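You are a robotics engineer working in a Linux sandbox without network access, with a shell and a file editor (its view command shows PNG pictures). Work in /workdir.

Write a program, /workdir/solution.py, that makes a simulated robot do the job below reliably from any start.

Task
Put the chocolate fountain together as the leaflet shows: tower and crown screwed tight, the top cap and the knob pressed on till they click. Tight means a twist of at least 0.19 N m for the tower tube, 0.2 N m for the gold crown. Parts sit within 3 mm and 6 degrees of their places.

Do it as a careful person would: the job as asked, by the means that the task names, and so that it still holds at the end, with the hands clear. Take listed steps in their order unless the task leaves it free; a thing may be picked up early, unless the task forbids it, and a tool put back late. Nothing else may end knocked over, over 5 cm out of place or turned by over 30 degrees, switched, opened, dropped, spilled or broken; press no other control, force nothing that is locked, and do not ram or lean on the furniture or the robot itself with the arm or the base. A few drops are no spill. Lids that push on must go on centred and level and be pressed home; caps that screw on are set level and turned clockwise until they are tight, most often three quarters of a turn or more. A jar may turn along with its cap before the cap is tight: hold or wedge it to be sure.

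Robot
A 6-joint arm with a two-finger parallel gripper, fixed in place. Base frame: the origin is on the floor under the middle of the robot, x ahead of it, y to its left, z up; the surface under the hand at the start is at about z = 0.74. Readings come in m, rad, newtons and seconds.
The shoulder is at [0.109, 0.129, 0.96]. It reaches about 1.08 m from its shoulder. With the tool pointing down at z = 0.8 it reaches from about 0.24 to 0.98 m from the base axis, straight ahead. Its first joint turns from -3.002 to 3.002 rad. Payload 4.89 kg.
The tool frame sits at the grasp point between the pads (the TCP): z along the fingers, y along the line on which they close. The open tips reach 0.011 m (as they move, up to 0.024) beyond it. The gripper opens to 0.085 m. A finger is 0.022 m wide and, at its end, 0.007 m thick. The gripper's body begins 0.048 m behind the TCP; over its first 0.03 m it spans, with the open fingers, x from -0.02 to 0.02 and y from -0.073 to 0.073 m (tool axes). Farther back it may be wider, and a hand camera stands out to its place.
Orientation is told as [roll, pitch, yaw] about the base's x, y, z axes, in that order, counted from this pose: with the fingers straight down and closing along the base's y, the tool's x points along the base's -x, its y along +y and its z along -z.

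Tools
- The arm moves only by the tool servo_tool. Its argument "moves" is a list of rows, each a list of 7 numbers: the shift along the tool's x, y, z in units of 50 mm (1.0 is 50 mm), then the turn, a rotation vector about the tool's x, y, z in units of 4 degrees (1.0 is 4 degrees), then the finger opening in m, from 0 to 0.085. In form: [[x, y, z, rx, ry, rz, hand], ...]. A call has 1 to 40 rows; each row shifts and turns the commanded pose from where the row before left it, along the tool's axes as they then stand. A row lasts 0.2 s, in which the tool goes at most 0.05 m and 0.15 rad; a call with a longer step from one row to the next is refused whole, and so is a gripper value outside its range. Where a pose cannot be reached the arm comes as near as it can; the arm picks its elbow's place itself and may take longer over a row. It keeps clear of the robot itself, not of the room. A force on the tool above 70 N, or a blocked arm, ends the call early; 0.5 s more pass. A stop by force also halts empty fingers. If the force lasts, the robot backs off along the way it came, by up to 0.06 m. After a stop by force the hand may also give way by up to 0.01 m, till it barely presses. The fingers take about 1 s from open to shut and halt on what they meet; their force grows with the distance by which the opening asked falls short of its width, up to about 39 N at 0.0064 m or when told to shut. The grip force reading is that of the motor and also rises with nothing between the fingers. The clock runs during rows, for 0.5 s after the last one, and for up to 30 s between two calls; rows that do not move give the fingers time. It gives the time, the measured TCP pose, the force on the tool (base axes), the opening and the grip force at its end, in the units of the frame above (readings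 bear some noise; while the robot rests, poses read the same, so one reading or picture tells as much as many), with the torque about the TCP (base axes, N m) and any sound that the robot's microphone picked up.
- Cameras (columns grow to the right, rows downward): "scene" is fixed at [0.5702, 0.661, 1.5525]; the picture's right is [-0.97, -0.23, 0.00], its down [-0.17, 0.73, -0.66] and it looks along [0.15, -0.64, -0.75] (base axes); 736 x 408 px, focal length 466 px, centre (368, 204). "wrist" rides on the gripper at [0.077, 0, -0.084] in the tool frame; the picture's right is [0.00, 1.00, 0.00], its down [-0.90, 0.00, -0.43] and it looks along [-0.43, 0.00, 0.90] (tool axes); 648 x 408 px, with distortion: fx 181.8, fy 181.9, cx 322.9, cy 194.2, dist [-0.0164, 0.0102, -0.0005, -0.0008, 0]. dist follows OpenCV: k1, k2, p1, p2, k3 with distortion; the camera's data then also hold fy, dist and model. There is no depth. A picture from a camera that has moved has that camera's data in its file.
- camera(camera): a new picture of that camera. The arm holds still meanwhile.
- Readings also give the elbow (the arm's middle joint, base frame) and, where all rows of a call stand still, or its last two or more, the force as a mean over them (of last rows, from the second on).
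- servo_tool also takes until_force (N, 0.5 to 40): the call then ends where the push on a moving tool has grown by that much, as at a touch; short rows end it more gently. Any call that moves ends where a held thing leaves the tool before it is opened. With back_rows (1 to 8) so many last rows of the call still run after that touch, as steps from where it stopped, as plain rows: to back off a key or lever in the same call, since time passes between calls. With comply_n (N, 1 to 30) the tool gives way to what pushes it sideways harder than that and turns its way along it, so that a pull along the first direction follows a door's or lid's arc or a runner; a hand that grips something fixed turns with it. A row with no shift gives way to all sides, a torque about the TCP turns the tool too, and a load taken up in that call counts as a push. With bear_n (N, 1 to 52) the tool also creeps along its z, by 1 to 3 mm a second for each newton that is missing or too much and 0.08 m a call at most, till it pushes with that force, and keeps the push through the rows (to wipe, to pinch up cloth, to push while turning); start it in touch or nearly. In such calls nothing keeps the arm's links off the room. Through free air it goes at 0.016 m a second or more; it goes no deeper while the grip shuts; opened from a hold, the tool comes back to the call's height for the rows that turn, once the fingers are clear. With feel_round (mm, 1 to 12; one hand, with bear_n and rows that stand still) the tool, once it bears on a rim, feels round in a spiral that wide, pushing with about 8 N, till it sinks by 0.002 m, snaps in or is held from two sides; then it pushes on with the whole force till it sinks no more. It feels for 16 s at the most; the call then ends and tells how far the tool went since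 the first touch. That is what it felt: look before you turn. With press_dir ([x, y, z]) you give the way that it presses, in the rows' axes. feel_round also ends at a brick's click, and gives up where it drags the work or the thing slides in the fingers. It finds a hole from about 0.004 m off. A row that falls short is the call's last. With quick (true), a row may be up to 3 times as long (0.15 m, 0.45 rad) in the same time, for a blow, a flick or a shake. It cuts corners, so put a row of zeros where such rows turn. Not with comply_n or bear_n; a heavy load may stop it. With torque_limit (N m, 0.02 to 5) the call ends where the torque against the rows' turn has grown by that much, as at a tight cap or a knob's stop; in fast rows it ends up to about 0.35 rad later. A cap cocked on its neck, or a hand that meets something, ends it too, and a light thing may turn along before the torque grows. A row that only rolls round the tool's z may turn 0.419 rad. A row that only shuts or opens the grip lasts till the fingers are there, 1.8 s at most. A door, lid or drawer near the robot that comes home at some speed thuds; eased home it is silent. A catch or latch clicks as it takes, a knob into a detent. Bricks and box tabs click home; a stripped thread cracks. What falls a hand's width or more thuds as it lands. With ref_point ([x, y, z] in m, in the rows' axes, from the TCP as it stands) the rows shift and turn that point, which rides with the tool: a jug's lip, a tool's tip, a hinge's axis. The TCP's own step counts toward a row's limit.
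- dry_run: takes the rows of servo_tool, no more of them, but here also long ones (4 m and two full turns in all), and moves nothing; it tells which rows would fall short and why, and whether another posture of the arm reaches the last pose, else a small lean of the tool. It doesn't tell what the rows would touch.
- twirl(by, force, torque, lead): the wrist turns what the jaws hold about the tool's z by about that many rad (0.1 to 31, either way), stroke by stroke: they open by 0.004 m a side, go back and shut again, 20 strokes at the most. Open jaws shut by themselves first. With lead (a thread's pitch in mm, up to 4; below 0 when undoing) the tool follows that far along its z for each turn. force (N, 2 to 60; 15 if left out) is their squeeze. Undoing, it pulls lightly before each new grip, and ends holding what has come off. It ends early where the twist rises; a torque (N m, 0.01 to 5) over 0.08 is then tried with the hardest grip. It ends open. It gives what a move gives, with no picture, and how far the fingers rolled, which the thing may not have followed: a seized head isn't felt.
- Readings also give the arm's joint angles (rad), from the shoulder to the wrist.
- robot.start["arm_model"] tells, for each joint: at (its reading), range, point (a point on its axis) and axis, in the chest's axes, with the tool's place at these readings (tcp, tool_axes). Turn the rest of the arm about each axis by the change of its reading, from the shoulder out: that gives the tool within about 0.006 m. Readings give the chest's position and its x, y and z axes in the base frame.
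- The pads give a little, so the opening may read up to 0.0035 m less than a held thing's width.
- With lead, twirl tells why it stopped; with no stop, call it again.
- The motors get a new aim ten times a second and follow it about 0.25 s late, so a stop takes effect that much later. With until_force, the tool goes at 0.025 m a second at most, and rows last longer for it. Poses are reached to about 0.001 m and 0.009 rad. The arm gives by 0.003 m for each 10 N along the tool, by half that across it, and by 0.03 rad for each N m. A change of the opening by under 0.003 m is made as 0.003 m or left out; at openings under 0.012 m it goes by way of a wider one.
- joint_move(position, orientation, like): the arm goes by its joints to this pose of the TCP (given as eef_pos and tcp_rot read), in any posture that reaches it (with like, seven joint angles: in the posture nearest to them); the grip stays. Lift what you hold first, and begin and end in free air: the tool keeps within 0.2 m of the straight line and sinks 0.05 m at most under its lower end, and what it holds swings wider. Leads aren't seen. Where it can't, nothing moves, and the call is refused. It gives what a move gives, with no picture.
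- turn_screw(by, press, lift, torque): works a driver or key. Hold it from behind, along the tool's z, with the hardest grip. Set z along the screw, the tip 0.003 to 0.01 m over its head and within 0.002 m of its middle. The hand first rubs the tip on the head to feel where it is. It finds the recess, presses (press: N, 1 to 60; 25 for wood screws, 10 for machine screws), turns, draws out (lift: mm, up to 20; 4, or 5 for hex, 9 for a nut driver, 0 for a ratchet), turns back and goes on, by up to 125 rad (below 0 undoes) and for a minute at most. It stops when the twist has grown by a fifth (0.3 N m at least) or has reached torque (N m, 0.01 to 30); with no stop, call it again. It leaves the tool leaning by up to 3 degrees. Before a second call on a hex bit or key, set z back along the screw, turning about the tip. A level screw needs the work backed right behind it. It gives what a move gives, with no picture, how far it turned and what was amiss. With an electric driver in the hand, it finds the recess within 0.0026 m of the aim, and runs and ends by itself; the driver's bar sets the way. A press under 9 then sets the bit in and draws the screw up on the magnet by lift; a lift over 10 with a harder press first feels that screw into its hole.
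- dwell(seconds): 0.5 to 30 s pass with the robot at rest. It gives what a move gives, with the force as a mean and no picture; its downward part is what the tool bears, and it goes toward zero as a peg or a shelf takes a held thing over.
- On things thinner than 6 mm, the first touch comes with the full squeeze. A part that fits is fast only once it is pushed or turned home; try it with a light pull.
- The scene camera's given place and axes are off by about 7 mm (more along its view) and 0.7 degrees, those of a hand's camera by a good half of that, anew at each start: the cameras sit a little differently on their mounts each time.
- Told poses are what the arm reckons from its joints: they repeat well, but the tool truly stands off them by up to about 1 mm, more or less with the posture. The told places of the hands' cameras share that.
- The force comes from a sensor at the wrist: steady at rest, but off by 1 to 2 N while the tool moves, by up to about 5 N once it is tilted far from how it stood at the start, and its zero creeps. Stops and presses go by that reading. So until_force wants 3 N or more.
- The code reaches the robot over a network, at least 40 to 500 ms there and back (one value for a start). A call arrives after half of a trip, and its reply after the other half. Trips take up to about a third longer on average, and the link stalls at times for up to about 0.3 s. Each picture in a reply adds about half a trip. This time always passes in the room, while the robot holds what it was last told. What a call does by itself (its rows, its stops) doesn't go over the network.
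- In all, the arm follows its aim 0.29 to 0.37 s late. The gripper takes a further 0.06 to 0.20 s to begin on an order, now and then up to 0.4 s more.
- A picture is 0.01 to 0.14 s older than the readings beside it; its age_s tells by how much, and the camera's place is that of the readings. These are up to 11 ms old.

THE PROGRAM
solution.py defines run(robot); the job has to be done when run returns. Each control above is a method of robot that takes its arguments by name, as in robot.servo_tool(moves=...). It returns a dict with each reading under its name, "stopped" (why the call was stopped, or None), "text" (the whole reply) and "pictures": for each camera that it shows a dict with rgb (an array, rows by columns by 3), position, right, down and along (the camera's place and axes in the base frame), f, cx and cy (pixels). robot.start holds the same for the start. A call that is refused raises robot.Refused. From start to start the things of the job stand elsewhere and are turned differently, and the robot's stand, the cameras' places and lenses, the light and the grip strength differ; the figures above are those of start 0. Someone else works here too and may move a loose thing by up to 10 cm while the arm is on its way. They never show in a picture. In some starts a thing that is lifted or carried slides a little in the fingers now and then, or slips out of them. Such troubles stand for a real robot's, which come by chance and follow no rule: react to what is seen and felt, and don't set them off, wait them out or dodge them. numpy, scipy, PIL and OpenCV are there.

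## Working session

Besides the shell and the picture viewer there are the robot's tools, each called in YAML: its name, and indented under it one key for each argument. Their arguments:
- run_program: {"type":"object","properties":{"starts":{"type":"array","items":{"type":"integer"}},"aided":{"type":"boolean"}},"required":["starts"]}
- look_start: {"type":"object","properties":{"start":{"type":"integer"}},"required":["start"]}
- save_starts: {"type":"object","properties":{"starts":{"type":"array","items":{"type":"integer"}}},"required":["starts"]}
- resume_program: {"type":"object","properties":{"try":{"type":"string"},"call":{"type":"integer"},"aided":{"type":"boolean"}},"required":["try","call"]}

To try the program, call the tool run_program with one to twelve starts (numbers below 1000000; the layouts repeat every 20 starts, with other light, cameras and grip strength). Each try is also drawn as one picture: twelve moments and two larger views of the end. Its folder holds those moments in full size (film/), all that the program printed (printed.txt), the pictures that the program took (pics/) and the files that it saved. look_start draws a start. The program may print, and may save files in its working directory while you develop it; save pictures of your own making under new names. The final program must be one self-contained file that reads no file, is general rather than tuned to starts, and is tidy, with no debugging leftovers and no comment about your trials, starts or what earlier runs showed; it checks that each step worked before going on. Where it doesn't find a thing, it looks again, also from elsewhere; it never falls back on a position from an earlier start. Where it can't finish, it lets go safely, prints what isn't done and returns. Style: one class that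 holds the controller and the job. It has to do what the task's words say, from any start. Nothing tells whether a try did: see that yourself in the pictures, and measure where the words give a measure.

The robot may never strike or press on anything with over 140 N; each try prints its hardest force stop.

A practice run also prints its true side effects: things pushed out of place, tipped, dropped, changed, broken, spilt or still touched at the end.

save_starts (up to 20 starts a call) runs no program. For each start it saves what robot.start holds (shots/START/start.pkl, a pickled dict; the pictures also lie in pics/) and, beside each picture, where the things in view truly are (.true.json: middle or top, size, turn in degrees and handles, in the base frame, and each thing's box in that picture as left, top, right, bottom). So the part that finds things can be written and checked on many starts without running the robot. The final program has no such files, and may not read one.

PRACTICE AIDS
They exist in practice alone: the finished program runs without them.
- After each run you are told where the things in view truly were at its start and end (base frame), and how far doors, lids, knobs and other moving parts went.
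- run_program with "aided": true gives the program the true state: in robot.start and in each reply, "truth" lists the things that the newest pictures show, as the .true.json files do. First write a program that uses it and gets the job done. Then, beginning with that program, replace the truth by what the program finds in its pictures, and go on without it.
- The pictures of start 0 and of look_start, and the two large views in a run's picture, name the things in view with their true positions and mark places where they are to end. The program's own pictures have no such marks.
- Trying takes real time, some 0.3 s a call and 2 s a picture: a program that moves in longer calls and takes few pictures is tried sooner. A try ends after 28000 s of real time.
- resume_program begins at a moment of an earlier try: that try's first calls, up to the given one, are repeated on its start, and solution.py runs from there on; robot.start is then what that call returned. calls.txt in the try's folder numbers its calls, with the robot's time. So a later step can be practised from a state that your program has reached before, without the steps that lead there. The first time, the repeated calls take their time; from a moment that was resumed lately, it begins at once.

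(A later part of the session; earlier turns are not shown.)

```bash
cd /workdir && sed -n 420,800p dev/fountain.py
```

```text
        """Goes to a posture round all that is in the way; tells whether it got there."""
        if np.abs(goal - self.joints).max() < 0.01:
            return True
        path = self.route(self.joints, goal, self.moving_balls())
        if path is None:
            return False
        poses = self.forward(path[1:])
        return self.follow(poses.pos, poses.rot) and np.linalg.norm(self.pos - poses.pos[-1]) < 0.01

    def grip(self, opening):
        self.opening = float(np.clip(opening, 0, OPEN))
        self.send(np.zeros((1, 6)))

    # ------------------------------------------------------------------ pictures

    def view(self, picture, on_hand):
        """A picture without distortion, with its camera's data and its edges."""
        lens = np.array([[picture['f'], 0, picture['cx']], [0, picture.get('fy', picture['f']), picture['cy']], [0, 0, 1]])
        rgb = np.array(picture['rgb'], np.float32)
        free = np.pad(np.ones((rgb.shape[0] - 2, rgb.shape[1] - 2), np.uint8), 1)
        if 'dist' in picture:
            maps = cv2.initUndistortRectifyMap(lens, np.array(picture['dist'], float), None, lens, rgb.shape[1::-1], cv2.CV_32FC1)
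            rgb = cv2.remap(rgb, *maps, cv2.INTER_CUBIC, borderMode=cv2.BORDER_REPLICATE)
            free = cv2.remap(free, *maps, cv2.INTER_NEAREST)
            free[[0, -1]] = free[:, [0, -1]] = 0
        axes = np.array([picture['right'], picture['down'], picture['along']], float).T
        seen = Record(lens=lens, told_pos=np.array(picture['position'], float), on_hand=on_hand,
                      told_rot=Rotation.from_matrix(axes).as_matrix(), free=free, blurred={})
        if on_hand:
            balls = hand_balls(min(self.width, OPEN))
            eye, facing = self.eye(seen)
            local = (self.pos + balls[:, :3] @ self.rot.T - eye) @ facing
            for (x, y, z), radius in zip(local, balls[:, 3] + 0.0015):
                if z > radius + 0.015:
                    centre = (lens @ [x / z, y / z, 1])[:2]
                    cv2.circle(seen.free, tuple(map(int, centre.round())), int(lens[0, 0] * radius * np.hypot(z, np.hypot(x, y) / 2) / z ** 2), 0, -1)
        seen.free = cv2.erode(seen.free, np.ones((5, 5), np.uint8))
        seen.rgb = cv2.GaussianBlur(rgb, (0, 0), 0.6) * (160 / np.percentile(rgb[::4, ::4][seen.free[::4, ::4] > 0], 75))
        slope = cv2.Sobel(seen.rgb, -1, 1, 0) / 8 + 1j * cv2.Sobel(seen.rgb, -1, 0, 1) / 8
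        doubled = (slope ** 2).sum(2)
        strength = np.abs(doubled)
        seen.edges = (doubled / (strength + 40) * seen.free).astype(np.complex64)
        return seen

    def look(self, camera='wrist'):
        reply = self.robot.camera(camera=camera)
        if 'eef_pos' in reply:
            self.read(reply)
        return self.view(reply['pictures'][camera], camera == 'wrist')

    def eye(self, seen):
        """The camera's place and axes, corrected for how it sits on its mount."""
        if not seen.on_hand:
            return seen.told_pos, seen.told_rot
        return seen.told_pos + seen.told_rot @ self.mount[:3], seen.told_rot @ turn(self.mount[3:])

    def project(self, seen, points, tangents=None):
        """Pixels of points as complex numbers, whether they are in sight, and their edges' normals."""
        eye, facing = self.eye(seen)
        local = (points - eye) @ facing
        depth = np.maximum(local[..., 2], 1e-3)
        x, y = local[..., 0] / depth, local[..., 1] / depth
        pixels = x * seen.lens[0, 0] + seen.lens[0, 2] + 1j * (y * seen.lens[1, 1] + seen.lens[1, 2])
        visible = (self.pick(seen.free, pixels) > 0) & (depth > 0.02)
        if tangents is None:
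            return pixels, visible
        t = tangents @ facing
        normals = (t[..., 1] - y * t[..., 2]) - 1j * (t[..., 0] - x * t[..., 2])
        return pixels, visible, normals / np.maximum(np.abs(normals), 1e-9)

    @staticmethod
    def pick(image, pixels):
        rows, columns = image.shape[:2]
        return image[np.clip(pixels.imag + 0.5, 0, rows - 1).astype(int), np.clip(pixels.real + 0.5, 0, columns - 1).astype(int)]

    def outline(self, body, seen):
        """Points and tangents of the edges that a thing turns to a camera."""
        form, eye = body.shape, self.eye(seen)[0]
        local = (eye - body.pos) @ body.rot
        r, h, dr, dh = form.strips.T
        cosine = (r + dr * (local[2] - h) / dh) / max(np.hypot(local[0], local[1]), 1e-6)
        r, h, dr, dh = np.tile(form.strips[np.abs(cosine) < 0.98], (2, 1)).T
        half = np.arccos(cosine[np.abs(cosine) < 0.98])
        a = np.arctan2(local[1], local[0]) + np.append(half, -half)
        points = body.pos + np.vstack([form.points, np.c_[r * np.cos(a), r * np.sin(a), h]]) @ body.rot.T
        tangents = np.vstack([form.tangents, np.c_[dr * np.cos(a), dr * np.sin(a), dh]]) @ body.rot.T
        if form.half_width:
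            return points, tangents
        sight = points[:, None] + unit(eye - points)[:, None] * np.arange(0.002, 2 * form.reach, 0.002)[:, None]
        shown = distance(body, sight).min(1) > -0.0007
        return points[shown], tangents[shown]

    def agreement(self, seen, points, tangents, blur=0.0):
        """How well the picture's edges agree with model edges, and which of these are in sight."""
        if blur and blur not in seen.blurred:
            parts = np.dstack([seen.edges.real, seen.edges.imag])
            seen.blurred[blur] = cv2.GaussianBlur(parts, (0, 0), blur).view(np.complex64)[..., 0]
        edges = seen.blurred.get(blur, seen.edges)
        pixels, visible, normals = self.project(seen, points, tangents)
        return (self.pick(edges, pixels) * normals.conj() ** 2).real * visible, visible

    def score(self, body, views):
        """The share of a thing's outline that the pictures bear out."""
        found = [self.agreement(seen, *self.outline(body, seen)) for seen in views]
        return sum(f[0].sum() for f in found) / (sum(f[1].sum() for f in found) + 10)

    def likeness(self, body, views):
        """How much the pictures show of a thing, by outline and colour."""
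        return body.score * self.colouring(body.shape, views, body.pos[None], body.rot[None])[0]

    def tint(self, seen, pixels, colour):
        """How much the pixels have of a colour, from 0 to 1."""
        red, green, blue = np.moveaxis(self.pick(seen.rgb, pixels) * (self.balance if seen.on_hand else 1) + 8, -1, 0)
        light, warmth, yellow = (red + green + blue) / 3 - 8, (red - blue) / (red + blue), (green - blue) / (green + blue)
        if colour == 'red':
            return ramp((red - green) / (red + green) - np.maximum(yellow, 0), 0.06, 0.15)
        if colour == 'gold':
            return ramp(yellow, 0.15, 0.3)
        if colour == 'blue':
            return ramp(warmth, -0.04, -0.12)
        if colour == 'black':
            return ramp(light, 110, 60)
        grey = ramp(np.abs(warmth - 0.01), 0.11, 0.05)
        return grey * ramp(light, 90, 130) if colour == 'white' else grey

    def colouring(self, form, views, pos, rot):
        """How well the pictures show a thing's colour at many poses, from 0.2 to 1."""
        if not form.colour:
            return np.ones(len(pos))
        spots, total, count, best = pos[:, None] + form.spots @ np.swapaxes(rot, -1, -2), 0, 0, 0
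        for seen in views:
            pixels, visible = self.project(seen, spots)
            tinted = (self.tint(seen, pixels, form.colour) * visible).sum(1)
            total, count, best = total + tinted, count + visible.sum(1), np.maximum(best, tinted)
        return 0.2 + 0.5 * total / np.maximum(count, len(form.spots)) + 0.3 * best / len(form.spots)

    def sweep(self, kind, views, pos, rot, blur):
        """Scores many poses of a thing at once, by its plainest edges and its colour."""
        if len(pos) > 4000:
            return np.concatenate([self.sweep(kind, views, pos[i:i + 4000], rot[i:i + 4000], blur) for i in range(0, len(pos), 4000)])
        form, total, count = SHAPES[kind], 0, 0
        chosen = np.linspace(0, form.plain - 1, min(form.plain, 48 if len(form.strips) < 20 else 24)).astype(int)
        points = pos[:, None] + form.points[chosen] @ np.swapaxes(rot, -1, -2)
        tangents = form.tangents[chosen] @ np.swapaxes(rot, -1, -2)
        radii, heights = form.strips[form.strips[:, 3] > 0.95][1::3, :2].T[..., None]
        for seen in views:
            axis = rot[:, None, :, 2]
            side = unit(np.cross(axis, self.eye(seen)[0] - pos[:, None]))
            walls = np.hstack([pos[:, None] + heights * axis + way * radii * side for way in (-1, 1)])
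            agreed, visible = self.agreement(seen, np.hstack([points, walls]), np.hstack([tangents, axis + 0 * walls]), blur)
            total, count = total + agreed.sum(1), count + visible.sum(1)
        return total / np.maximum(count, 0.9 * agreed.shape[1] * min(len(views), 2)) * self.colouring(form, views, pos, rot)

    def matches(self, body, seen, reach):
        """Edges found within reach pixels of a thing's outline: points, planes, misses and weights."""
        points, tangents = self.outline(body, seen)
        pixels, visible, normals = self.project(seen, points, tangents)
        points, pixels, normals = points[visible], pixels[visible], normals[visible]
        if not len(points):
            return points, points, np.zeros(0), np.zeros(0)
        offsets = np.linspace(-1, 1, 2 * int(np.ceil(reach * 2 + 2)) + 1) * np.ceil(reach * 2 + 2) / 2
        across = pixels[:, None] + normals[:, None] * offsets
        profile = sum(cv2.remap(seen.rgb, p.real.astype(np.float32), p.imag.astype(np.float32), cv2.INTER_CUBIC)
                      for p in (across + k * 1j * normals[:, None] for k in (-0.7, 0.7))) / 2
        slope = np.linalg.norm(profile[:, 2:] - profile[:, :-2], axis=2)
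        peaks = (slope[:, 1:-1] >= slope[:, :-2]) & (slope[:, 1:-1] >= slope[:, 2:])
        merit = peaks * np.sqrt(slope[:, 1:-1]) * np.exp(-(offsets[2:-2] / reach) ** 2)
        best, each = merit.argmax(1) + 1, np.arange(len(points))
        before, peak, after = slope[each, best - 1], slope[each, best], slope[each, best + 1]
        misses = offsets[best + 1] + 0.25 * np.clip((before - after) / np.minimum(before - 2 * peak + after, -1e-6), -1, 1)
        aligned = (self.pick(seen.edges, pixels + normals * misses) * normals.conj() ** 2).real
        weights = (merit.max(1) > 0) * np.clip((peak - 3) / 20, 0, 1) * np.clip(aligned * 2, 0, 1)
        eye, facing = self.eye(seen)
        local = (points - eye) @ facing
        slant = -(normals.real * local[:, 0] + normals.imag * local[:, 1]) / local[:, 2]
        planes = np.c_[normals.real, normals.imag, slant] * (seen.lens[0, 0] / local[:, 2:]) @ facing.T
        return points, planes, misses, weights

    def adjust(self, bodies, views, spread, reaches, frame=np.eye(3), calibrate=False):
        """Moves things till their outlines lie on the pictures' edges.

        spread tells how far their places and turns may be off along the axes of frame. With
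        calibrate, the hand camera's seat on its mount is fitted along with them.
        """
        stiffness = np.diag(1 / np.square(np.append(np.tile(spread, len(bodies)), [0.005] * 3 + [0.01] * 3 if calibrate else [])))
        moved = np.append(np.zeros(6 * len(bodies)), self.mount if calibrate else [])
        for reach in reaches:
            pivots, found = [middle(body) for body in bodies], []
            for (k, body), seen in product(enumerate(bodies), views):
                points, planes, misses, weights = self.matches(body, seen, reach)
                slopes = np.zeros((len(points), len(moved)))
                slopes[:, 6 * k:6 * k + 6] = np.c_[planes @ frame, np.cross(points - pivots[k], planes) @ frame]
                if calibrate:
                    eye, facing = self.eye(seen)
                    slopes[:, -6:] = -np.c_[planes @ facing, np.cross(points - eye, planes) @ facing]
                found.append((slopes, misses, weights))
            slopes, misses, weights = map(np.concatenate, zip(*found))
            change = np.zeros(len(moved))
            for scale in (reach, reach / 2, reach / 3, reach / 3):
                weighted = slopes.T * (weights / (1 + ((misses - slopes @ change) / scale) ** 2) / EDGE_NOISE ** 2)
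                change = np.linalg.solve(weighted @ slopes + stiffness, weighted @ misses - stiffness @ moved)
            moved += change
            for body, pivot, step in zip(bodies, pivots, change.reshape(-1, 6)):
                twist = turn(frame @ step[3:])
                body.pos, body.rot = pivot + frame @ step[:3] + twist @ (body.pos - pivot), twist @ body.rot
            if calibrate:
                self.mount = moved[-6:].copy()

    def fit(self, guess, views, spread, reaches=(3, 2, 1.5, 1.2, 1.2), frame=np.eye(3)):
        """A fitted copy of a thing, with its score."""
        body = thing(guess.kind, guess.pos, guess.rot)
        self.adjust([body], views, spread, reaches, frame)
        body.score = self.score(body, views)
        return body

    # ------------------------------------------------------------------ finding the base and the leaflet

    def best_upright(self, kind, views, places, yaws, blur, spread, tries=4):
        """The best fit of an upright thing among the given places and turns."""
        pos, yaw = np.broadcast_arrays(places, np.asarray(yaws, float)[..., None])
        pos, yaw = pos.reshape(-1, 3), yaw.reshape(-1, 3)[:, 0]
        scores = self.sweep(kind, views, pos, about('z', yaw), blur)
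        fits = []
        for _ in range(tries):
            best = scores.argmax()
            fits.append(self.fit(thing(kind, pos[best], about('z', yaw[best])), views, spread, (2 * blur + 2, 2 * blur + 2, blur + 2, 3, 2, 1.5)))
            scores[(np.linalg.norm(pos - pos[best], axis=1) < 0.025) & (np.abs(yaw - yaw[best]) < 0.2)] = -1
        return max(fits, key=lambda body: self.likeness(body, views))

    def grid(self, centre, half, pitch, rot=np.eye(3)):
        """Places on the table within a rectangle."""
        x, y = np.meshgrid(*(np.arange(-size, size + 1e-9, pitch) for size in half))
        return [centre[0], centre[1], self.table] + np.c_[x.ravel(), y.ravel(), np.zeros(x.size)] @ rot.T

    def spot_bowl(self, seen):
        places = self.grid(self.shoulder, (1.1, 1.1), 0.006)
        span = np.linalg.norm(places[:, :2] - ARM_FOOT, axis=1)
        places = places[(span > 0.3) & (span < 1.05) & self.project(seen, places + 0.098 * UP)[1]]
        if not len(places):
            return None
        return self.best_upright('bowl', [seen], places, 0.0, 1.5, [0.02, 0.02, 0.02, 0.02, 0.02, 1e-3])

    def spot_board(self, kind, side, views):
        box = self.things['control box']
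        places = self.grid(box.pos + box.rot @ [0, 0.25 * side, 0], (0.1, 0.1), 0.008)
        yaws = np.arctan2(box.rot[1, 0], box.rot[0, 0]) + np.arange(-42, 43, 3) * DEG
        return self.best_upright(kind, views, places[:, None], yaws, 3, [0.02, 0.02, 1e-4, 1e-4, 1e-4, 0.1], 2)

    def spot_leaflet(self, views):
        yaws = np.arange(0, 360, 4) * DEG
        offsets = self.grid((0.22, 0), (0.09, 0.17), 0.012)
        places = self.things['bowl'].pos * [1, 1, 0] + offsets @ about('z', -yaws)
        return self.best_upright('leaflet', views, places, yaws[:, None], 3, [0.03, 0.03, 0.01, 0.02, 0.02, 0.1], 8)

    def spot_box(self, views):
        return self.best_upright('control box', self.without(views, [self.things['bowl']]), self.things['bowl'].pos, np.arange(0, 360, 2) * DEG, 1,
                                 [0.003, 0.003, 1e-4, 1e-4, 1e-4, 0.05])

    def peer(self, target, span, earlier=(), liked=None, skip=()):
        """Takes the hand camera to about span from a point and returns its view, or None.

        It looks from above if it can, and from another side than the earlier views did.
        liked is the tool's preferred turn.
        """
        rot = about('z', np.arange(0, 360, 15) * DEG)[:, None] @ DOWNWARD @ about('y', np.array([0, 15, 30, 45, 60, -20]) * DEG)
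        rot = np.vstack([rot.reshape(-1, 3, 3), self.rot[None]] + ([] if liked is None else [liked[None]]))
        rays = np.array([(-np.tan(e * DEG), np.tan(s * DEG), 1) for e in (12, 24) for s in (0, -22, 22)])
        rays = np.vstack([unit(rays) * size for size in (1, 1.2, 1.5)])
        rot, rays = np.repeat(rot, len(rays), 0), np.tile(rays, (len(rot), 1))
        back = -np.einsum('nij,nj->ni', rot, rays) * span
        q = self.inverse(target + back - rot @ LENS, rot)
        cost = np.square(np.maximum(angle_between(back, UP) - 0.3, 0) / 0.35) + 4 * (np.linalg.norm(rays, axis=1) - 1)
        cost += 0.5 * np.abs(rays[:, 1]) + np.abs(q - self.joints) @ [0.5, 0.5, 0.5, 0.5, 0.5, 0.4]
        if liked is not None:
            cost += 6 * Rotation.from_matrix(liked.T @ rot).magnitude()
        for seen in earlier:
            cost += np.square(np.maximum(0.7 - angle_between(back, self.eye(seen)[0] - target), 0) / 0.25)
        order = np.flatnonzero(self.allowed(q))
        balls = self.moving_balls()
        for batch in np.array_split(order[np.argsort(cost[order])], len(order) // 60 + 1):
            sight = target + back[batch, None] * np.linspace(0.15, 1, 30)[:, None]
            clear = self.gaps(q[batch], balls) > 0.015
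            for name, body in self.things.items():
                if name not in skip:
                    clear &= distance(body, sight).min(1, initial=1) > 0.006
            for k in batch[clear][:3]:
                if self.travel(q[k]):
                    return self.look()
        return None

    def calibrate(self):
        """Measures the bowl from all round, and with it how the hand camera sits."""
        bowl, views = self.things['bowl'], []
        facing = about('z', np.arctan2(*(bowl.pos[1::-1] - ARM_FOOT[::-1])))
        for yaw, lean in ((0, 35), (-80, 0), (0, -20), (80, 0), (150, 0)):
            seen = self.peer(bowl.pos + 0.098 * UP, 0.23, liked=facing @ about('z', yaw * DEG) @ DOWNWARD @ about('y', lean * DEG))
            views += [seen] if seen else []
        self.solve_mount(views)
        return views

    def solve_mount(self, views):
        places = self.grid(self.things['bowl'].pos, (0.12, 0.12), 0.004)
        equations, values = [np.diag([0, 0, 0.5, 0.2, 0.2, 0.2, 0.1, 0.1, 0.1])], [np.eye(9)[2] * 0.5 * (TABLE + 0.098)]
        for seen in views:
            spread = [0.02, 0.02, 0.02, 0.01, 0.01, 1e-4]
            bowl = self.best_upright('bowl', [seen], places, 0.0, 2, spread, 1)
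            near = self.grid(bowl.pos, (0.012, 0.012), 0.0015) + np.arange(-0.018, 0.02, 0.003)[:, None, None] * UP
            bowl = self.best_upright('bowl', [seen], near, 0.0, 0, spread, 1)
            if bowl.score > 0.6:
                centre = bowl.pos + 0.098 * bowl.rot[:, 2]
                equations.append(np.c_[np.eye(3), -seen.told_rot, np.cross(centre - seen.told_pos, seen.told_rot.T).T])
                values.append(centre)
        if len(values) < 4:
            raise Unfinished('the bowl was not seen well enough')
        solution = np.linalg.lstsq(np.vstack(equations), np.concatenate(values), rcond=None)[0]
        self.mount = solution[3:]
        self.things['bowl'] = thing('bowl', solution[:3] - 0.098 * UP)
        self.adjust([self.things['bowl']], views, STANDING, (2, 1.5, 1.2, 1.2), calibrate=True)
        basin = self.things['bowl'].pos + np.array(around(78, 80, 24)) * MM
        steel = np.median(np.vstack([self.pick(seen.rgb, self.project(seen, basin)[0]) for seen in views]), 0)
        self.balance = steel.mean() / steel * [1.02, 1, 0.98]

    def without(self, views, bodies):
        """Copies of views in which the given things are blanked out."""
        copies = []
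        for seen in views:
            free, (eye, facing) = seen.free.copy(), self.eye(seen)
            for body in bodies:
                points = body.pos + body.shape.skin @ body.rot.T
                pixels = self.project(seen, points[(points - eye) @ facing[:, 2] > 0.02])[0]
                if len(pixels) > 2:
                    hull = cv2.convexHull(np.c_[pixels.real, pixels.imag].round().astype(np.int32))
                    cv2.fillConvexPoly(free, hull, 0)
            copies.append(Record(**{**vars(seen), 'free': free}))
        return copies

    def overview(self):
        """Views of the table on both sides of the base."""
        box = self.things['control box']
        spots = [(-0.06, 0.16), (-0.06, 0.33), (0.1, 0.33), (0.1, 0.16), (0.1, -0.15), (0.1, -0.32), (-0.06, -0.32), (-0.06, -0.15)]
        views = [self.peer(box.pos + box.rot @ [x, y, 0.02], 0.3, skip=self.things.keys() - {'leaflet'}) for x, y in spots]
        return [seen for seen in views if seen]

    # ------------------------------------------------------------------ finding the parts

    def nearest(self, views, point, count):
        """The views that show a point largest."""
        views = [seen for seen in views if self.project(seen, point[None])[1][0]]
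        return sorted(views, key=lambda seen: np.linalg.norm(self.eye(seen)[0] - point) / seen.lens[0, 0])[:count]

    def busy(self, views, places, share):
        """The given share of the places round which the pictures have the most edges."""
        total = count = 0
        for seen in views:
            pixels, visible = self.project(seen, places + 0.025 * UP)
            blur = 0.012 * seen.lens[0, 0] / (self.eye(seen)[0][2] - self.table)
            total = total + self.pick(cv2.GaussianBlur(np.abs(seen.edges), (0, 0), blur), pixels) * visible
            count = count + visible
        return places[np.argsort(-total / (count + 0.5))[:int(share * len(places))]]

    def afloat(self, body):
        """How far a loose part is from touching what would bear it, or how deep it is in it."""
        points = body.pos + body.shape.skin @ body.rot.T
        fixed = [self.things[name] for name in ('bowl', 'control box', 'tier board', 'peg board')]
        return abs(min(points[:, 2].min() - self.table, *(distance(other, points).min() for other in fixed)))

    def refine(self, guess, views, lean):
        """A loose part's best pose near a guess, leaning from it by up to lean."""
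        form, views = guess.shape, self.nearest(views, middle(guess), 6)
        if not views:
            return Record(**vars(guess), score=0.0)
        long = form.height > 0.1
        pivot = np.array([0, 0, form.height * (0.5 if long else 0.8)])
        leans = [(0, 0, 0)] + sum((around(lean * k / 4, 0, 4 * k + 2) for k in range(1, 5)), [])
        shifts = np.array(list(product((-3, 0, 3), (-3, 0, 3), (-6, -3, 0, 3, 6)))) * MM
        rot = np.tile(guess.rot @ turn(leans), (len(shifts), 1, 1))
        pos = guess.pos + guess.rot @ pivot + np.repeat(shifts, len(leans), 0) - rot @ pivot
        scores = self.sweep(guess.kind, views, pos, rot, 1).reshape(len(shifts), -1)
        starts = {scores[:, 0].argmax() * len(leans), *np.argsort(-scores, axis=None)[:12 if long else 1:3]}
        fits = [self.fit(thing(guess.kind, pos[k], rot[k]), views, LOOSE, (2.5, 2, 1.5, 1.2)) for k in starts]
        return max(fits, key=lambda body: body.score * (1 - 0.25 * ramp(self.afloat(body), 0.0015, 0.006)))
```

```bash
cd /workdir && sed -n 800,1146p dev/fountain.py
```

```text
        return max(fits, key=lambda body: body.score * (1 - 0.25 * ramp(self.afloat(body), 0.0015, 0.006)))

    def candidates(self, kind, views, places, count, lying=False):
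        """Fitted poses of a part at the places that look most like it."""
        form = SHAPES[kind]
        turns = about('z', np.arange(0, 360, 6) * DEG) @ about('y', np.pi / 2) if lying else np.eye(3)[None]
        rest = form.section[:, 0].max() + 0.003 if lying else form.height / 2 + 0.006
        centres, rot = np.repeat(places + rest * UP, len(turns), 0), np.tile(turns, (len(places), 1, 1))
        pos = centres - rot @ form.middle
        scores, found = self.sweep(kind, views, pos, rot, 1.5), []
        for _ in range(min(count, len(scores))):
            best = scores.argmax()
            found.append(self.refine(thing(kind, pos[best], rot[best]), views, (8 if form.height > 0.1 else 28) * DEG))
            scores[(np.linalg.norm(centres - centres[best], axis=1) < 0.015) & (rot[:, :, 2] @ rot[best, :, 2] > 0.9)] = -1
        return found

    def search(self, name, views, centre, half):
        """The best fit of a part in a rectangle of the table that no other part has taken."""
        kind, box = PARTS[name].kind, self.things['control box']
        others = [body for other, body in self.things.items() if other != name and other in PARTS]
        views = self.without(views, [self.things[fixed] for fixed in ('bowl', 'control box', 'leaflet') if fixed in self.things])
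        long = SHAPES[kind].height > 0.1
        places = self.busy(views, self.grid(centre, half, 0.008 if long else 0.003, box.rot), 0.3 if long else 0.15)
        for body in others:
            if body.shape.height < 0.1:
                places = places[np.linalg.norm(places[:, :2] - middle(body)[:2], axis=1) > 0.8 * body.shape.section[:, 0].max()]
        found = self.candidates(kind, views, places, 4, lying=long)
        if long:
            board, peg = PEGS[name]
            board = self.things[board]
            found.append(self.refine(thing(kind, board.pos + board.rot @ peg, board.rot), views, DEG))
        return max(found, key=lambda body: self.likeness(body, self.nearest(views, middle(body), 6)))

    def survey(self):
        """Finds the base, what stands round it and the parts."""
        scene = self.view(self.robot.start['pictures']['scene'], False)
        bowl = self.things['bowl'] = self.spot_bowl(scene)
        leaflet = self.things['leaflet'] = self.spot_leaflet([scene])
        views = self.calibrate()
        bowl = self.things['bowl']
        self.table = bowl.pos[2]
        box = self.things['control box'] = self.spot_box(views)
        views += self.overview()
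        self.things['leaflet'] = self.best_upright('leaflet', views, self.grid(leaflet.pos, (0.04, 0.04), 0.008)[:, None],
                                                   heading(leaflet.rot) + np.arange(-6, 7, 2) * DEG, 2,
                                                   [0.03, 0.03, 0.002, 0.005, 0.005, 0.1], 2)
        clear = self.without(views, [bowl, self.things['leaflet']])
        boards = [self.spot_board(kind, side, clear) for kind, side in (('tier board', 1), ('peg board', -1))]
        self.adjust([bowl, *boards], views, STANDING, (2, 1.5, 1.2, 1.2, 1.2), calibrate=True)
        self.table = bowl.pos[2]
        box.pos = bowl.pos.copy()
        for board in boards:
            board.pos[2] = self.table
            self.things[board.kind] = board
        for name, (board, peg) in PEGS.items():
            self.things[name + ' peg'] = thing('peg', self.things[board].pos + self.things[board].rot @ peg)
        self.take_stock(views)
        self.floor = self.table

    def take_stock(self, views):
        box = self.things['control box']
        for name in ('knob', 'cap', 'crown', 'large tier', 'middle tier', 'small tier', 'lower spacer', 'upper spacer', 'guard', 'auger', 'tube'):
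            self.things[name] = self.search(name, views, box.pos + box.rot @ [0.01, 0, 0], (0.26, 0.5))

    def locate(self, name):
        """Measures a loose part from two sides, following it if it was moved. Returns the views."""
        spec = PARTS[name]
        for _ in range(4):
            body, views = self.things[name], []
            for _ in range(2):
                seen = self.peer(middle(body), 0.16 + body.shape.reach / 2, views, skip=[name, name + ' peg'])
                views += [seen] if seen else []
            found = self.refine(body, views, (8 if body.shape.height > 0.1 else 16) * DEG)
            if views and min(self.score(found, [seen]) for seen in views) > spec.sure * 0.8 and found.score > spec.sure:
                self.things[name] = found
                return views
            self.things[name] = self.search(name, views[-1:], middle(body), (0.13, 0.13))
        raise Unfinished(f'the {name} was not found')

    # ------------------------------------------------------------------ picking up

    def seat(self, name):
        """Where a part's foot is to end."""
        box = self.things['control box']
        return self.things['bowl'].pos + box.rot @ [-0.128 if name == 'knob' else 0, 0, PARTS[name].seat]

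    def holds(self, name):
        """The tool's poses in a part's frame at which the pads pinch it, and what each costs."""
        spec, long = PARTS[name], PARTS[name].kind in PEGS
        body, balls = thing(spec.kind, np.zeros(3)), hand_balls(spec.width + 0.002)
        for lean, low, shallow in product(np.arange(-105, 106, 7.5) * DEG, spec.grips, (False, True)):
            rot, corner = DOWNWARD @ about('y', lean), HALF_PAD * (abs(np.sin(lean)) + abs(np.cos(lean)))
            pinch = np.array([shallow * np.sign(lean) * (corner - 0.006), 0, low + corner])
            pos = pinch - rot[:, 2] * (finger_tip(spec.width) - HALF_PAD)
            clear = (distance(body, pos + balls[:, :3] @ rot.T) - balls[:, 3]).min() > -0.001
            if clear and not (shallow and abs(lean) < (44 if long else 74) * DEG):
                cost = {'auger': 8, 'tube': 0.3}.get(name, 1.5) * lean ** 2 + 0.6 * shallow
                yield Record(pos=pos, rot=rot, lean=lean, cost=cost)

    @staticmethod
    def strain(q, gaps, wanted):
        """A cost for postures that are near the arm's limits or near other things."""
        return (np.square(np.maximum(0.7 - q[..., 2], 0) / 0.4) + np.square(np.maximum(np.abs(q[..., 5]) - 2.6, 0) / 0.3)
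                + np.square(np.maximum(np.abs(q[..., 4] - np.pi / 2) - 0.7, 0) / 0.3) + 3 * np.square(np.maximum(1 - gaps / wanted, 0)))

    def picks(self, name):
        """All ways to take hold of a part and lift it."""
        body, spec, skip, holds = self.things[name], PARTS[name], [name, name + ' peg'], list(self.holds(name))
        turned = body.rot @ SIDES
        pos = np.concatenate([body.pos + turned @ hold.pos for hold in holds])
        rot = np.concatenate([turned @ hold.rot for hold in holds])
        left, least = np.arange(len(pos)), np.ones(len(pos))
        for lift in (0, 0.025, 0.05):
            least[left] = np.minimum(least[left], self.room(pos[left] + lift * UP, rot[left], hand_balls(spec.width), skip) + 0.002)
            left = left[least[left] > 0.003]
        pos, rot, q = pos[left], rot[left], self.inverse(pos[left], rot[left])
        way_in = pos - np.array([0, 0.3, 0.6, 1])[:, None, None] * STANDOFF * rot[..., 2]
        openings, costs = spec.width + np.array([0.026, 0.016, 0.009]), []
        for opening, price in zip(openings, (0, 0.4, 1.2)):
            gaps = np.minimum(least[left], self.room(way_in, rot, hand_balls(opening), skip).min(0))
            costs.append(np.where(gaps > 0.002, price + self.strain(q, gaps, 0.01), np.inf))
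        costs += 0.1 * np.abs(q - self.joints).sum(1)
        return [Record(hold=holds[k // len(SIDES)], side=k % len(SIDES), posture=posture, opening=openings[cost.argmin()],
                       cost=cost.min() + holds[k // len(SIDES)].cost)
                for k, posture, cost in zip(left, q, costs.T) if np.isfinite(cost.min())]

    def placings(self, name, hold):
        """For each side from which a part held that way can be put on: the posture above, the fall and the cost."""
        spec, frame = PARTS[name], self.things['control box'].rot
        rises, balls = np.linspace(spec.mouth + HOVER - spec.seat, 0, 14), hand_balls(spec.width + 0.008)
        pos, rot = self.seat(name) + frame @ SIDES @ hold.pos, frame @ SIDES @ hold.rot
        path = pos + rises[:, None, None] * UP
        gaps = np.minimum.accumulate(self.room(path, rot, balls, [name]), 0)
        needed = 0.0015 if spec.width < 0.045 and name != 'tube' else 0.004
        lowest = np.maximum((gaps > needed).sum(0) - 1, 0)
        falls, q = rises[lowest], self.inverse(path[0], rot)
        way_out = self.room(path[lowest, np.arange(len(SIDES))] - STANDOFF * rot[..., 2], rot, balls, [name])
        cost = self.strain(q, np.minimum(gaps[0], way_out), 0.012) + np.square(falls / 0.055) + (name == 'tube') * falls / 0.008
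        longest = max(spec.mouth - spec.seat - 0.03, 0) if name in RINGS else 0.06 if name == 'tube' else 0
        return q, falls, np.where((gaps[0] > needed) & (way_out > needed) & (falls <= longest), cost, np.inf)

    def plans(self, name):
        """Ways to pick a part up and put it on, cheapest first."""
        found = []
        for plan in sorted(self.picks(name), key=lambda plan: plan.cost):
            if len(found) > 20 and plan.cost > min(other.cost for other in found):
                break
            if not hasattr(plan.hold, 'placings'):
                plan.hold.placings = self.placings(name, plan.hold)
            postures, falls, costs = plan.hold.placings
            costs = costs + 0.1 * np.nan_to_num(np.abs(postures - plan.posture).sum(1))
            if name == 'auger':
                costs[(np.arange(len(SIDES)) - plan.side) % (len(SIDES) // 4) > 0] = np.inf
            best = costs.argmin()
            if np.isfinite(costs[best]):
                plan.above, plan.fall, plan.cost = postures[best], falls[best], plan.cost + costs[best]
                found.append(plan)
        return sorted(found, key=lambda plan: plan.cost)

    def pick_up(self, name, views):
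        """Takes a part that has just been measured. Returns the plan, or None if it isn't in the hand."""
        spec = PARTS[name]

        def pose():
            body = self.things[name]
            return body.pos + body.rot @ SIDES[plan.side] @ plan.hold.pos, body.rot @ SIDES[plan.side] @ plan.hold.rot

        for plan in self.plans(name)[:12]:
            pos, rot = pose()
            self.opening = plan.opening
            if self.travel(self.inverse(pos - STANDOFF * rot[:, 2], rot)):
                break
        else:
            raise Unfinished(f'the {name} is out of reach')
        self.plan = plan
        seen = self.look()
        body = self.fit(self.things[name], views + [seen], [0.003, 0.003, 0.003, 0.05, 0.05, 0.05], (2, 1.5, 1.2, 1.2))
        if self.score(body, [seen]) < spec.sure * 0.6:
            return None
        if name == 'auger':
            body.rot = self.things['tier board'].rot.copy()
        self.things[name] = body
        pos, rot = pose()
        self.move(pos - 0.025 * rot[:, 2], rot)
        if not self.move(pos, rot, until_force=5):
            self.move(self.pos - STANDOFF * rot[:, 2])
            return None
        self.settle(pos, rot)
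        self.grip(0)
        if abs(self.width - spec.width + 0.0015) > 0.005:
            self.let_go()
            return None
        del self.things[name]
        hold = plan.hold
        self.held = thing(spec.kind, -hold.pos @ hold.rot, (SIDES[plan.side] @ hold.rot).T)
        self.tag = 'gripped ' + name
        self.look()
        self.move(self.pos + 0.05 * UP, step=0.02)
        self.tag = 'lifted ' + name
        self.look()
        self.note('lifted ' + self.err(self.in_hand()))
        return plan

    def let_go(self, back=STANDOFF):
        self.held = None
        self.grip(self.width + 0.011)
        self.move(self.pos - back * self.rot[:, 2], step=0.02)

    # ------------------------------------------------------------------ putting on

    def in_hand(self):
        """The held part in the base frame."""
        return thing(self.held.kind, self.pos + self.rot @ self.held.pos, self.rot @ self.held.rot)

    def measure_held(self):
        """Looks how the part sits between the fingers; returns the fit's score."""
        seen, known = self.look(), self.in_hand()
        long = known.shape.height > 0.1
        kept = self.fit(known, [seen], [0.001, 0.0003, 0.001, 0.01 if long else 0.004, 0.04, 0.004], (2.5, 2, 1.5, 1.2), self.rot)
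        slips = np.array(list(product(np.arange(-9, 10, 1.5) * MM, np.arange(-4, 17, 2) * MM, np.arange(-24, 25, 1.5 if long else 4) * DEG)))
        pinch, twist = self.pos + 0.01 * self.rot[:, 2], turn(slips[:, 2:] * self.rot[:, 1])
        pos = pinch + twist @ (known.pos - pinch) + slips[:, :2] @ self.rot[:, ::2].T
        best = self.sweep(known.kind, [seen], pos, twist @ known.rot, 0.7).argmax()
        slid = self.fit(thing(known.kind, pos[best], twist[best] @ known.rot), [seen], [0.003, 0.0003, 0.003, 0.01, 0.1, 0.004],
                        (2.5, 2, 1.5, 1.2), self.rot)
        self.note('kept %.2f %s slid %.2f %s' % (kept.score, self.err(kept), slid.score, self.err(slid)))
        body = self.choose(kept, slid)
        self.held = thing(body.kind, (body.pos - self.pos) @ self.rot, self.rot.T @ body.rot)
        return body.score

    def weigh(self):
        """The force and torque at rest."""
        self.send(np.zeros((2, 6)))
        return self.force, self.torque

    def lower(self, name, fall):
        """Feels the held part down onto its place; tells whether it went all the way."""
        spec, seat = PARTS[name], self.seat(name)
        body = self.in_hand()
        level = upright(body.rot)
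        if name == 'auger':
            off = heading(self.things['control box'].rot.T @ level)
            level = about('z', -((off + np.pi / 4) % (np.pi / 2) - np.pi / 4)) @ level
        rot = level @ self.held.rot.T
        goal = seat + fall * UP - rot @ self.held.pos
        self.settle(np.append(goal[:2], self.pos[2]), rot)
        centre, depth = goal[:2].copy(), goal[2] - (0 if fall else 0.004)
        for poke in POKES:
            if poke.any():
                self.move(self.pos + 0.003 * UP, rot)
                self.move(np.append(centre + poke, self.pos[2]), rot)
            for force in (7, 12):
                through = self.move(np.append(centre + poke, depth), rot, step=0.02, until_force=force)
                short = self.pos[2] - goal[2]
                self.note(f'{name} short {short / MM:.1f} poke {(poke / MM).round(1)}')
                if through or short < 0.003:
                    return True
                if short + fall > spec.caught:
                    break
            else:
                return True
        return False

    def press(self):
        """Pushes down till something clicks."""
        for force in (15, 25, 35):
            self.move(self.pos - 0.012 * UP, step=0.002, until_force=force)
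            if 'heard:' in self.reply['text']:
                return True
            self.move(self.pos + 0.003 * UP)
        return False

    def screw(self, name):
        """Turns a part clockwise from above till it is tight."""
        spec, body = PARTS[name], self.things[name]
        pos = body.pos + (spec.grips[-1] + finger_tip(spec.width)) * UP
        q = self.inverse(pos + STANDOFF * UP, DOWNWARD)
        q[5] = -2.9
        self.opening = spec.width + 0.016
        if not self.travel(q):
            raise Unfinished(f'the {name} is out of reach')
        rot = self.forward(q).rot
        self.move(pos, rot, until_force=5)
        for stroke in range(5):
            self.settle(pos, rot)
            self.weigh()
            zero = self.torque[2]
            self.grip(0)
            self.note('stroke %d z %.4f w %.4f' % (stroke, self.pos[2], self.width))
            while self.joints[5] < 2.6:
                count = min(int((2.8 - self.joints[5]) / 0.14), 14)
                ran = self.send(np.tile([0, 0, 0.003 * 0.14 / (2 * np.pi), 0, 0, 0.14], (count, 1)), torque_limit=0.1)
                for step in range(0 if ran and self.torque[2] - zero < 0.1 else 20):
                    self.send(np.array([[0, 0, 0, 0, 0, 0.035]]))
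                    if self.torque[2] - zero > 0.3:
                        body.pos[2] += self.pos[2] - pos[2]
                        self.let_go()
                        return True
                    if self.joints[5] > 2.95 or step > 5 and self.torque[2] - zero < 0.08:
                        break
            self.grip(spec.width + 0.012)
            body.pos[2] += self.pos[2] - pos[2]
            pos[2] = self.pos[2]
            self.send(np.tile([0, 0, 0, 0, 0, (-2.9 - self.joints[5]) / 16], (16, 1)))
        self.let_go()
        return False

    def mount_part(self, name):
        for _ in range(4):
            plan = self.pick_up(name, self.locate(name))
            if plan:
                break
        else:
            raise Unfinished(f'the {name} could not be picked up')
        if not self.travel(plan.above):
            if self.width < 0.003:
                self.held = None
                self.note('DROPPED ' + name)
                self.opening = OPEN
                self.tag = 'dropped ' + name
                self.look('scene')
                self.overview()
                self.note(str([t for t in self.truth]))
                raise Unfinished('dropped')
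            self.move(self.pos + 0.1 * UP)
            if not self.travel(plan.above):
                raise Unfinished(f'no way for the {name}')
        self.measure_held()
        done = self.lower(name, plan.fall)
        self.tag = 'lowered ' + name
        self.look()
        self.note('lowered %s ' % done + self.err(self.in_hand()))
        if name in ('cap', 'knob'):
            self.press()
        body = self.in_hand()
        self.let_go()
        self.things[name] = thing(body.kind, np.append(self.seat(name)[:2], body.pos[2] - plan.fall), upright(body.rot))
        if name in ('tube', 'crown'):
            self.note('screwed %s' % self.screw(name))
            self.things[name].pos[2] = self.seat(name)[2] - 0.006
        self.tag = 'placed ' + name
        self.opening = OPEN
        seen = self.peer(middle(self.things[name]), 0.18, skip=PARTS)
        if name == 'cap':
            self.tag = 'box'
            seen = self.peer(self.seat('knob'), 0.15, skip=['control box'])
            self.peer(self.seat('knob'), 0.15, [seen], skip=['control box'])
```

```bash
cd /workdir && cat dev/harness.py dev/off.py dev/see.py dev/ed.py solution.py /tmp/t13.py /tmp/t14.py
```

```text
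import sys,pickle,time; sys.path.insert(0,'/workdir/dev')
from fountain import *
KIND={'auger':'auger','tower tube':'tube','pierced guard ring':'guard','large fountain tier':'large tier','middle fountain tier':'middle tier','small fountain tier':'small tier','black spacer':'spacer','gold crown':'crown','white top cap':'cap','red knob':'knob'}
SKIP=('time_s','eef_pos','tcp_rot','contact_force','torque','gripper_width','gripper_force','joint angles','elbow','chest position','chest axes',"joints allow a turn about the tool's z of")
class Dev(Fountain):
    n=0; verbose=False; truth=None; tag=''; calls=0
    def read(s,reply):
        super().read(reply); s.calls+=1
        if reply.get('truth'): s.truth=reply['truth']
        if s.verbose or (reply.get('stopped') and 'as much as was asked' not in reply['stopped'] and 'amount asked' not in reply['stopped']) or 'heard' in reply.get('text','') or 'out of reach' in reply.get('text',''): s.show('>')
    def note(s,t): print('  ',t,flush=True)
    def show(s,tag=''):
        o=s.reply; extra=[l[:150] for l in o['text'].split('\n') if l.split(':')[0] not in SKIP]
        print('  ',tag or s.tag,'#%d'%(s.calls-1),'t',o['time_s'],'p',o['eef_pos'],'F',o['contact_force'],'T',o['torque'],'w',o['gripper_width'],'q6 %.2f'%s.joints[5],extra,flush=True)
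    def err(s,b):
        T=[t for t in s.truth or [] if KIND.get(t['name'])==b.kind]
        if not T: return '?'
        t=min(T,key=lambda t:np.linalg.norm(middle(b)-t['centre']))
        return 'err %s tilt %.1f/%d z %.3f'%(((middle(b)-t['centre'])*1e3).round(1),angle_between(b.rot[:,2],UP)/DEG,t['tilt'],t['centre'][2])
    def miss(s,b):
        T=[t for t in s.truth or [] if KIND.get(t['name'])==b.kind]
        if not T: return 0
        t=min(T,key=lambda t:np.linalg.norm(middle(b)-t['centre']))
        return np.linalg.norm(middle(b)-t['centre'])*1e3+0.5*abs(angle_between(b.rot[:,2],UP)/DEG-t['tilt'])
    def choose(s,a,b): return b if s.miss(b)<s.miss(a)-1 else a
    def view(s,picture,on_hand):
        seen=super().view(picture,on_hand); seen.n=s.n
        pic=dict(picture); rgb=pic.pop('rgb')
        cv2.imwrite('v%03d.png'%s.n,rgb[:,:,::-1])
        pickle.dump(dict(pic=pic,on_hand=on_hand,pos=s.pos,rot=s.rot,width=s.width,truth=s.reply.get('truth'),tag=s.tag,mount=s.mount.copy(),balance=s.balance,time=s.reply['time_s'],
            things={k:(b.kind,b.pos,b.rot) for k,b in s.things.items()},held=s.held and (s.held.kind,s.held.pos,s.held.rot)),open('v%03d.pkl'%s.n,'wb'))
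        s.n+=1
        return seen
    def load(s):
        import os; n=int(os.getcwd().split('start')[-1])%20
        st=pickle.load(open(f'/workdir/dev/st{n}.pkl','rb')); s.mount=st['mount']; s.balance=st['balance']
        s.things={k:thing(*b) for k,b in st['things'].items()}; s.table=s.floor=s.things['bowl'].pos[2]
    def locate(s,name):
        s.tag='locate '+name; V=super().locate(name); b=s.things[name]
        print(name,'v%d'%s.n,'located %.2f'%b.score,s.err(b),flush=True); return V
    def pick_up(s,name,views):
        s.tag='pick '+name; p=super().pick_up(name,views)
        print('   picked' if p else '   NOT picked','lean %.0f'%(s.plan.hold.lean/DEG),'w',s.width,'#',s.calls-1,flush=True); return p
    def measure_held(s):
        s.tag='held'; b=s.in_hand(); r=super().measure_held()
        print('   held v%d %.2f'%(s.n-1,r),'before',s.err(b),'after',s.err(s.in_hand()),flush=True); s.tag='after'; return r
import sys,pickle,time; sys.path.insert(0,'/workdir/dev')
from fountain import *
import fountain
from truth import *
class Fake:
    def __init__(s,st): s.start=pickle.load(open(f'/workdir/shots/{st%20}/start.pkl','rb'))
def true_axis(s):
    b=named(truth(s),'fountain base')[0]; y=np.radians(b['yaw']+90)
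    return np.array([b['centre'][0]+0.03*np.cos(y),b['centre'][1]+0.03*np.sin(y),0.74]),y
def draw(F,seen,bodies,k=2,box=None,col=(0,0,255),mask=False):
    im=np.clip(seen.rgb[:,:,::-1],0,255).astype('u1').copy()
    if mask: im[seen.free==0]=im[seen.free==0]//2+np.array([60,0,0],'u1')
    x0,y0,x1,y1=box or (0,0,im.shape[1],im.shape[0])
    im=cv2.warpAffine(im,np.array([[k,0,-k*x0],[0,k,-k*y0]],float),(int((x1-x0)*k),int((y1-y0)*k)),flags=cv2.INTER_CUBIC)
    for b in bodies:
        P,T=F.outline(b,seen); px,vis=F.project(seen,P)
        for q in px[vis]: cv2.circle(im,(int((q.real-x0)*k*16),int((q.imag-y0)*k*16)),14,col,-1,cv2.LINE_AA,4)
    return im
def crop(F,seen,b,size=None,out=240,others=(),show=True):
    c=b.pos+b.rot@b.shape.middle; px=F.project(seen,c[None])[0][0]
    if size is None: size=2.6*b.shape.reach*seen.lens[0,0]/max(((c-F.eye(seen)[0])@F.eye(seen)[1])[2],0.03)
    return cv2.resize(draw(F,seen,[b,*others] if show else [],out/size,(px.real-size/2,px.imag-size/2,px.real+size/2,px.imag+size/2)),(out,out))
def sheet(ims,cols,out='/tmp/v/a.png'):
    ims=list(ims)
    while len(ims)%cols: ims.append(ims[0]*0)
    cv2.imwrite(out,np.vstack([np.hstack(ims[i:i+cols]) for i in range(0,len(ims),cols)]))
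def label(im,t): cv2.putText(im,str(t),(3,13),0,0.45,(0,0,0),3); cv2.putText(im,str(t),(3,13),0,0.45,(0,255,0),1); return im
import glob,os
KIND={'auger':'auger','tower tube':'tube','pierced guard ring':'guard','large fountain tier':'large tier','middle fountain tier':'middle tier','small fountain tier':'small tier','black spacer':'spacer','gold crown':'crown','white top cap':'cap','red knob':'knob'}
def rundir(s,pre='01[456]'): return sorted(glob.glob(f'/workdir/runs/{pre}_start{s}'))[-1]
def loadview(F,f,keep_mount=True):
    D=pickle.load(open(f,'rb')); F.pos,F.rot,F.width=D['pos'],D['rot'],D['width']
    if not keep_mount: F.mount=D['mount']
    v=F.view(dict(D['pic'],rgb=cv2.imread(f[:-3]+'png')[:,:,::-1]),D['on_hand']); v.tag=D['tag']; v.truth=D['truth']; v.D=D; v.n=int(f[-7:-4]); return v
def loadrun(F,d,tags=None):
    out=[]
    for f in sorted(glob.glob(d+'/v*.pkl')):
        if tags is None or pickle.load(open(f,'rb'))['tag'].split()[0] in tags: out.append(loadview(F,f))
    return out
def yawof(b): return np.degrees(np.arctan2(b.rot[1,0],b.rot[0,0]))
def wrap(a): return (a+180)%360-180
def setup(s,tags=('scene','cal','over')):
    F=Fountain(Fake(s)); st=pickle.load(open(f'/tmp/st{s}.pkl','rb')); F.mount=st['mount']; F.balance=st['balance']
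    F.things={k:thing(*b) for k,b in st['things'].items()}
    return F,loadrun(F,rundir(s),tags)
def closeviews(s,V):
    G={}
    for v in V:
        if v.tag.startswith('close'): G.setdefault(v.tag,[]).append(v)
    for tag,W in G.items():
        w=tag.split(); k=' '.join(w[1:-2]); xy=np.array(w[-2:],float)
        t=[t for t in truth(s) if KIND.get(t['name'])==k and np.allclose(t['centre'][:2],xy,atol=1e-3)][0]
        now=[u for u in W[-1].truth if u['name']==t['name'] and np.allclose(u['centre'],t['centre'],atol=2e-3)]
        if now: yield k,t,W
def rhmap(F,b,views,rs,hs):
    a=np.arange(48)*np.pi/24; R,H=np.meshgrid(rs,hs)
    P=np.stack([R[...,None]*np.cos(a),R[...,None]*np.sin(a),H[...,None]+0*a],-1)*MM@b.rot.T+b.pos; T=np.c_[-np.sin(a),np.cos(a),0*a]@b.rot.T
    out=0
    for v in views:
        px,vis,n=F.project(v,P,T+0*P); px=px.reshape(-1,48); n=n.reshape(-1,48)*0.5
        g=lambda p:cv2.remap(v.rgb,p.real.astype('f4'),p.imag.astype('f4'),cv2.INTER_CUBIC)
        d=np.linalg.norm(g(px+n)-g(px-n),axis=2); out=out+(np.sqrt(d)*vis.reshape(-1,48)).mean(1).reshape(R.shape)
    return out
def cached(s,F=None):
    F=F or Fountain(Fake(s)); st=pickle.load(open(f'/workdir/dev/st{s}.pkl','rb')); F.mount=st['mount']; F.balance=st['balance']
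    F.things={k:thing(*b) for k,b in st['things'].items()}; F.table=F.floor=F.things['bowl'].pos[2]
    return F
# see.py RUN n1 n2 ... [-c kind] : saved views with believed things drawn
import sys; sys.path.insert(0,'/workdir/dev')
from off import *
a=sys.argv[1:]; focus=None; raw=False
if '-r' in a: a.remove('-r'); raw=True
if '-c' in a: i=a.index('-c'); focus=a[i+1]; del a[i:i+2]
ims=[]
for w in a:
    if 'start' in w: d='/workdir/runs/'+w; F=Fountain(Fake(int(w.split('start')[1]))); continue
    v=loadview(F,d+'/v%03d.pkl'%int(w),False); B={k:thing(*b) for k,b in v.D['things'].items()}
    if v.D['held']: k,p,R=v.D['held']; B['held']=thing(k,F.pos+F.rot@p,F.rot@R)
    if focus: b=B.get(focus,B.get('held')); ims.append(label(crop(F,v,b,size=max(3.5*b.shape.reach*182/np.linalg.norm(middle(b)-F.eye(v)[0]),60),out=300,show=not raw),w+' '+v.tag))
    else: ims.append(label(draw(F,v,[] if raw else [b for k,b in B.items()],1),w+' '+v.tag))
sheet(ims,min(len(ims),5 if focus else 2))
class Ed:
    def __init__(s,p='/workdir/dev/fountain.py'): s.p=p; s.s=open(p).read()
    def rep(s,a,b,c=1):
        assert s.s.count(a)>=1,a
        assert c==0 or s.s.count(a)==1,('many',a)
        s.s=s.s.replace(a,b)
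    def between(s,a,b,new):
        i=s.s.index(a); j=s.s.index(b,i+1) if b else len(s.s)
        s.s=s.s[:i]+new+s.s[j:]
    def __enter__(s): return s
    def __exit__(s,t,*a):
        if t is None: open(s.p,'w').write(s.s)
import sys; sys.path.insert(0,'/workdir/dev')
from harness import *
import os
def run(robot):
    F=Dev(robot); F.load(); s=int(os.getcwd().split('start')[-1]); rng=np.random.default_rng(s)
    look=F.look
    names=list(PARTS); first={0:0,1:3,2:4}[s%3]
    for name in names[:first]: F.mount_part(name)
    for name in names[first:]:
        try:
            plan=F.pick_up(name,F.locate(name))
            if not plan: continue
            path=F.route(F.joints,plan.above,F.moving_balls())
            if path is None: F.move(F.pos+0.1*UP); path=F.route(F.joints,plan.above,F.moving_balls())
            if path is None: path=np.array([F.joints,F.joints])
            P=F.forward(path[1:]); got=[]; send=F.send
            F.send=lambda rows,**k: got.append(rows) or True
            F.follow(P.pos,P.rot); F.send=send; rows=np.vstack(got)[:38]
            k=rng.integers(0,len(rows)); w=F.width
            moves=[[*map(float,r[:3]/0.05),*map(float,r[3:]/(4*DEG)),0. if i<k else float(min(w+0.01,0.085))] for i,r in enumerate(rows[:k+3])]
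            F.read(robot.servo_tool(moves=moves)); at=middle(F.in_hand()); F.held=None; F.opening=OPEN
            F.read(robot.dwell(seconds=4)); F.tag='scene'; F.look('scene')
            box=F.things['control box']
            T=[t for t in F.truth if KIND.get(t['name'])==PARTS[name].kind]
            print('DROP',name,'%d/%d'%(k,len(rows)),((at-box.pos)@box.rot*1e3).round(),'->',[(((t['centre']-box.pos)@box.rot*1e3).round().tolist(),t['tilt']) for t in T])
        except Unfinished as e: print('UNFINISHED',e); F.held=None; F.opening=OPEN
    F.floor=TABLE+0.1; F.move(F.pos+0.05*UP)
    seen={}
    F.tag='over'; box=F.things['control box']
    for x,y in [(-0.06, 0.16), (-0.06, 0.33), (0.1, 0.33), (0.1, 0.16), (0.1, -0.15), (0.1, -0.32), (-0.06, -0.32), (-0.06, -0.15),(-0.2,-0.2),(-0.2,0),(-0.2,0.2),(0.06,0),(-0.06,0)]:
        F.peer(box.pos + box.rot @ [x, y, 0.02], 0.3, skip=F.things.keys() - {'leaflet'})
        for t in F.truth: seen[t['name'],tuple(np.round(t['centre'],2))]=t
    F.floor=TABLE+0.06
    for t in seen.values():
        if t['name'] in KIND and t['centre'][2]>0.7 and not any(np.linalg.norm(middle(b)-t['centre'])<0.006 for b in F.things.values()):
            print('FINAL',KIND[t['name']],((t['centre']-box.pos)@box.rot*1e3).round(),t['tilt'])
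            F.tag='close %s %.3f %.3f'%(KIND[t['name']],*t['centre'][:2]); V=[]
            for _ in range(2):
                v=F.peer(np.array(t['centre']),0.17+SHAPES[KIND[t['name']]].reach/2,V,skip=F.things.keys()-{'leaflet','bowl'}); V+=[v] if v else []
    pass
import sys; sys.path.insert(0,'/workdir/dev')
from off import *
for s in map(int,sys.argv[1:]):
    F,V=setup(s,('cal','over')); t=time.time(); F.table=F.things['bowl'].pos[2]; F.things['control box'].pos=F.things['bowl'].pos.copy()
    for b in ('tier board','peg board'): F.things[b].pos[2]=F.table
    for name,(board,peg) in PEGS.items(): F.things[name+' peg']=thing('peg',F.things[board].pos+F.things[board].rot@peg)
    F.take_stock(V); out=''
    for n,sp in PARTS.items():
        b=F.things[n]; T=[t for t in truth(s) if KIND.get(t['name'])==sp.kind]; e=[np.linalg.norm(middle(b)-t['centre']) for t in T]; i=np.argmin(e)
        out+=' %s %.2f %.0f %+.0f%s'%(n[:3],b.score,e[i]*1e3,np.degrees(angle_between(b.rot[:,2],UP))-T[i]['tilt'],'!!!' if e[i]>0.008 else '')
    print(s,out,round(time.time()-t),flush=True)
    pickle.dump(dict(mount=F.mount,balance=F.balance,things={k:(b.kind,b.pos,b.rot) for k,b in F.things.items()}),open(f'/workdir/dev/st{s}.pkl','wb'))
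import sys; sys.path.insert(0,'/workdir/dev')
from off import *
for s in map(int,sys.argv[1:]):
    F=cached(s); t=time.time(); out=''
    for n,sp in PARTS.items():
        P=F.plans(n)
        if P: p=P[0]; out+=' %s %d/%.0f/%.0f c%.1f'%(n[:3],round(p.hold.lean/DEG),(p.opening-sp.width)*1e3,p.fall*1e3,p.cost)+(' n%d'%len(P) if len(P)<20 else '')
        else: out+=' %s NONE(%d)'%(n[:3],len(F.picks(n)))
        F.things[n]=thing(sp.kind,F.seat(n)-(0.006*UP if n=='tube' else 0))
        if n=='guard' and s!=11: break
    print(s,out,round(time.time()-t),flush=True)
```

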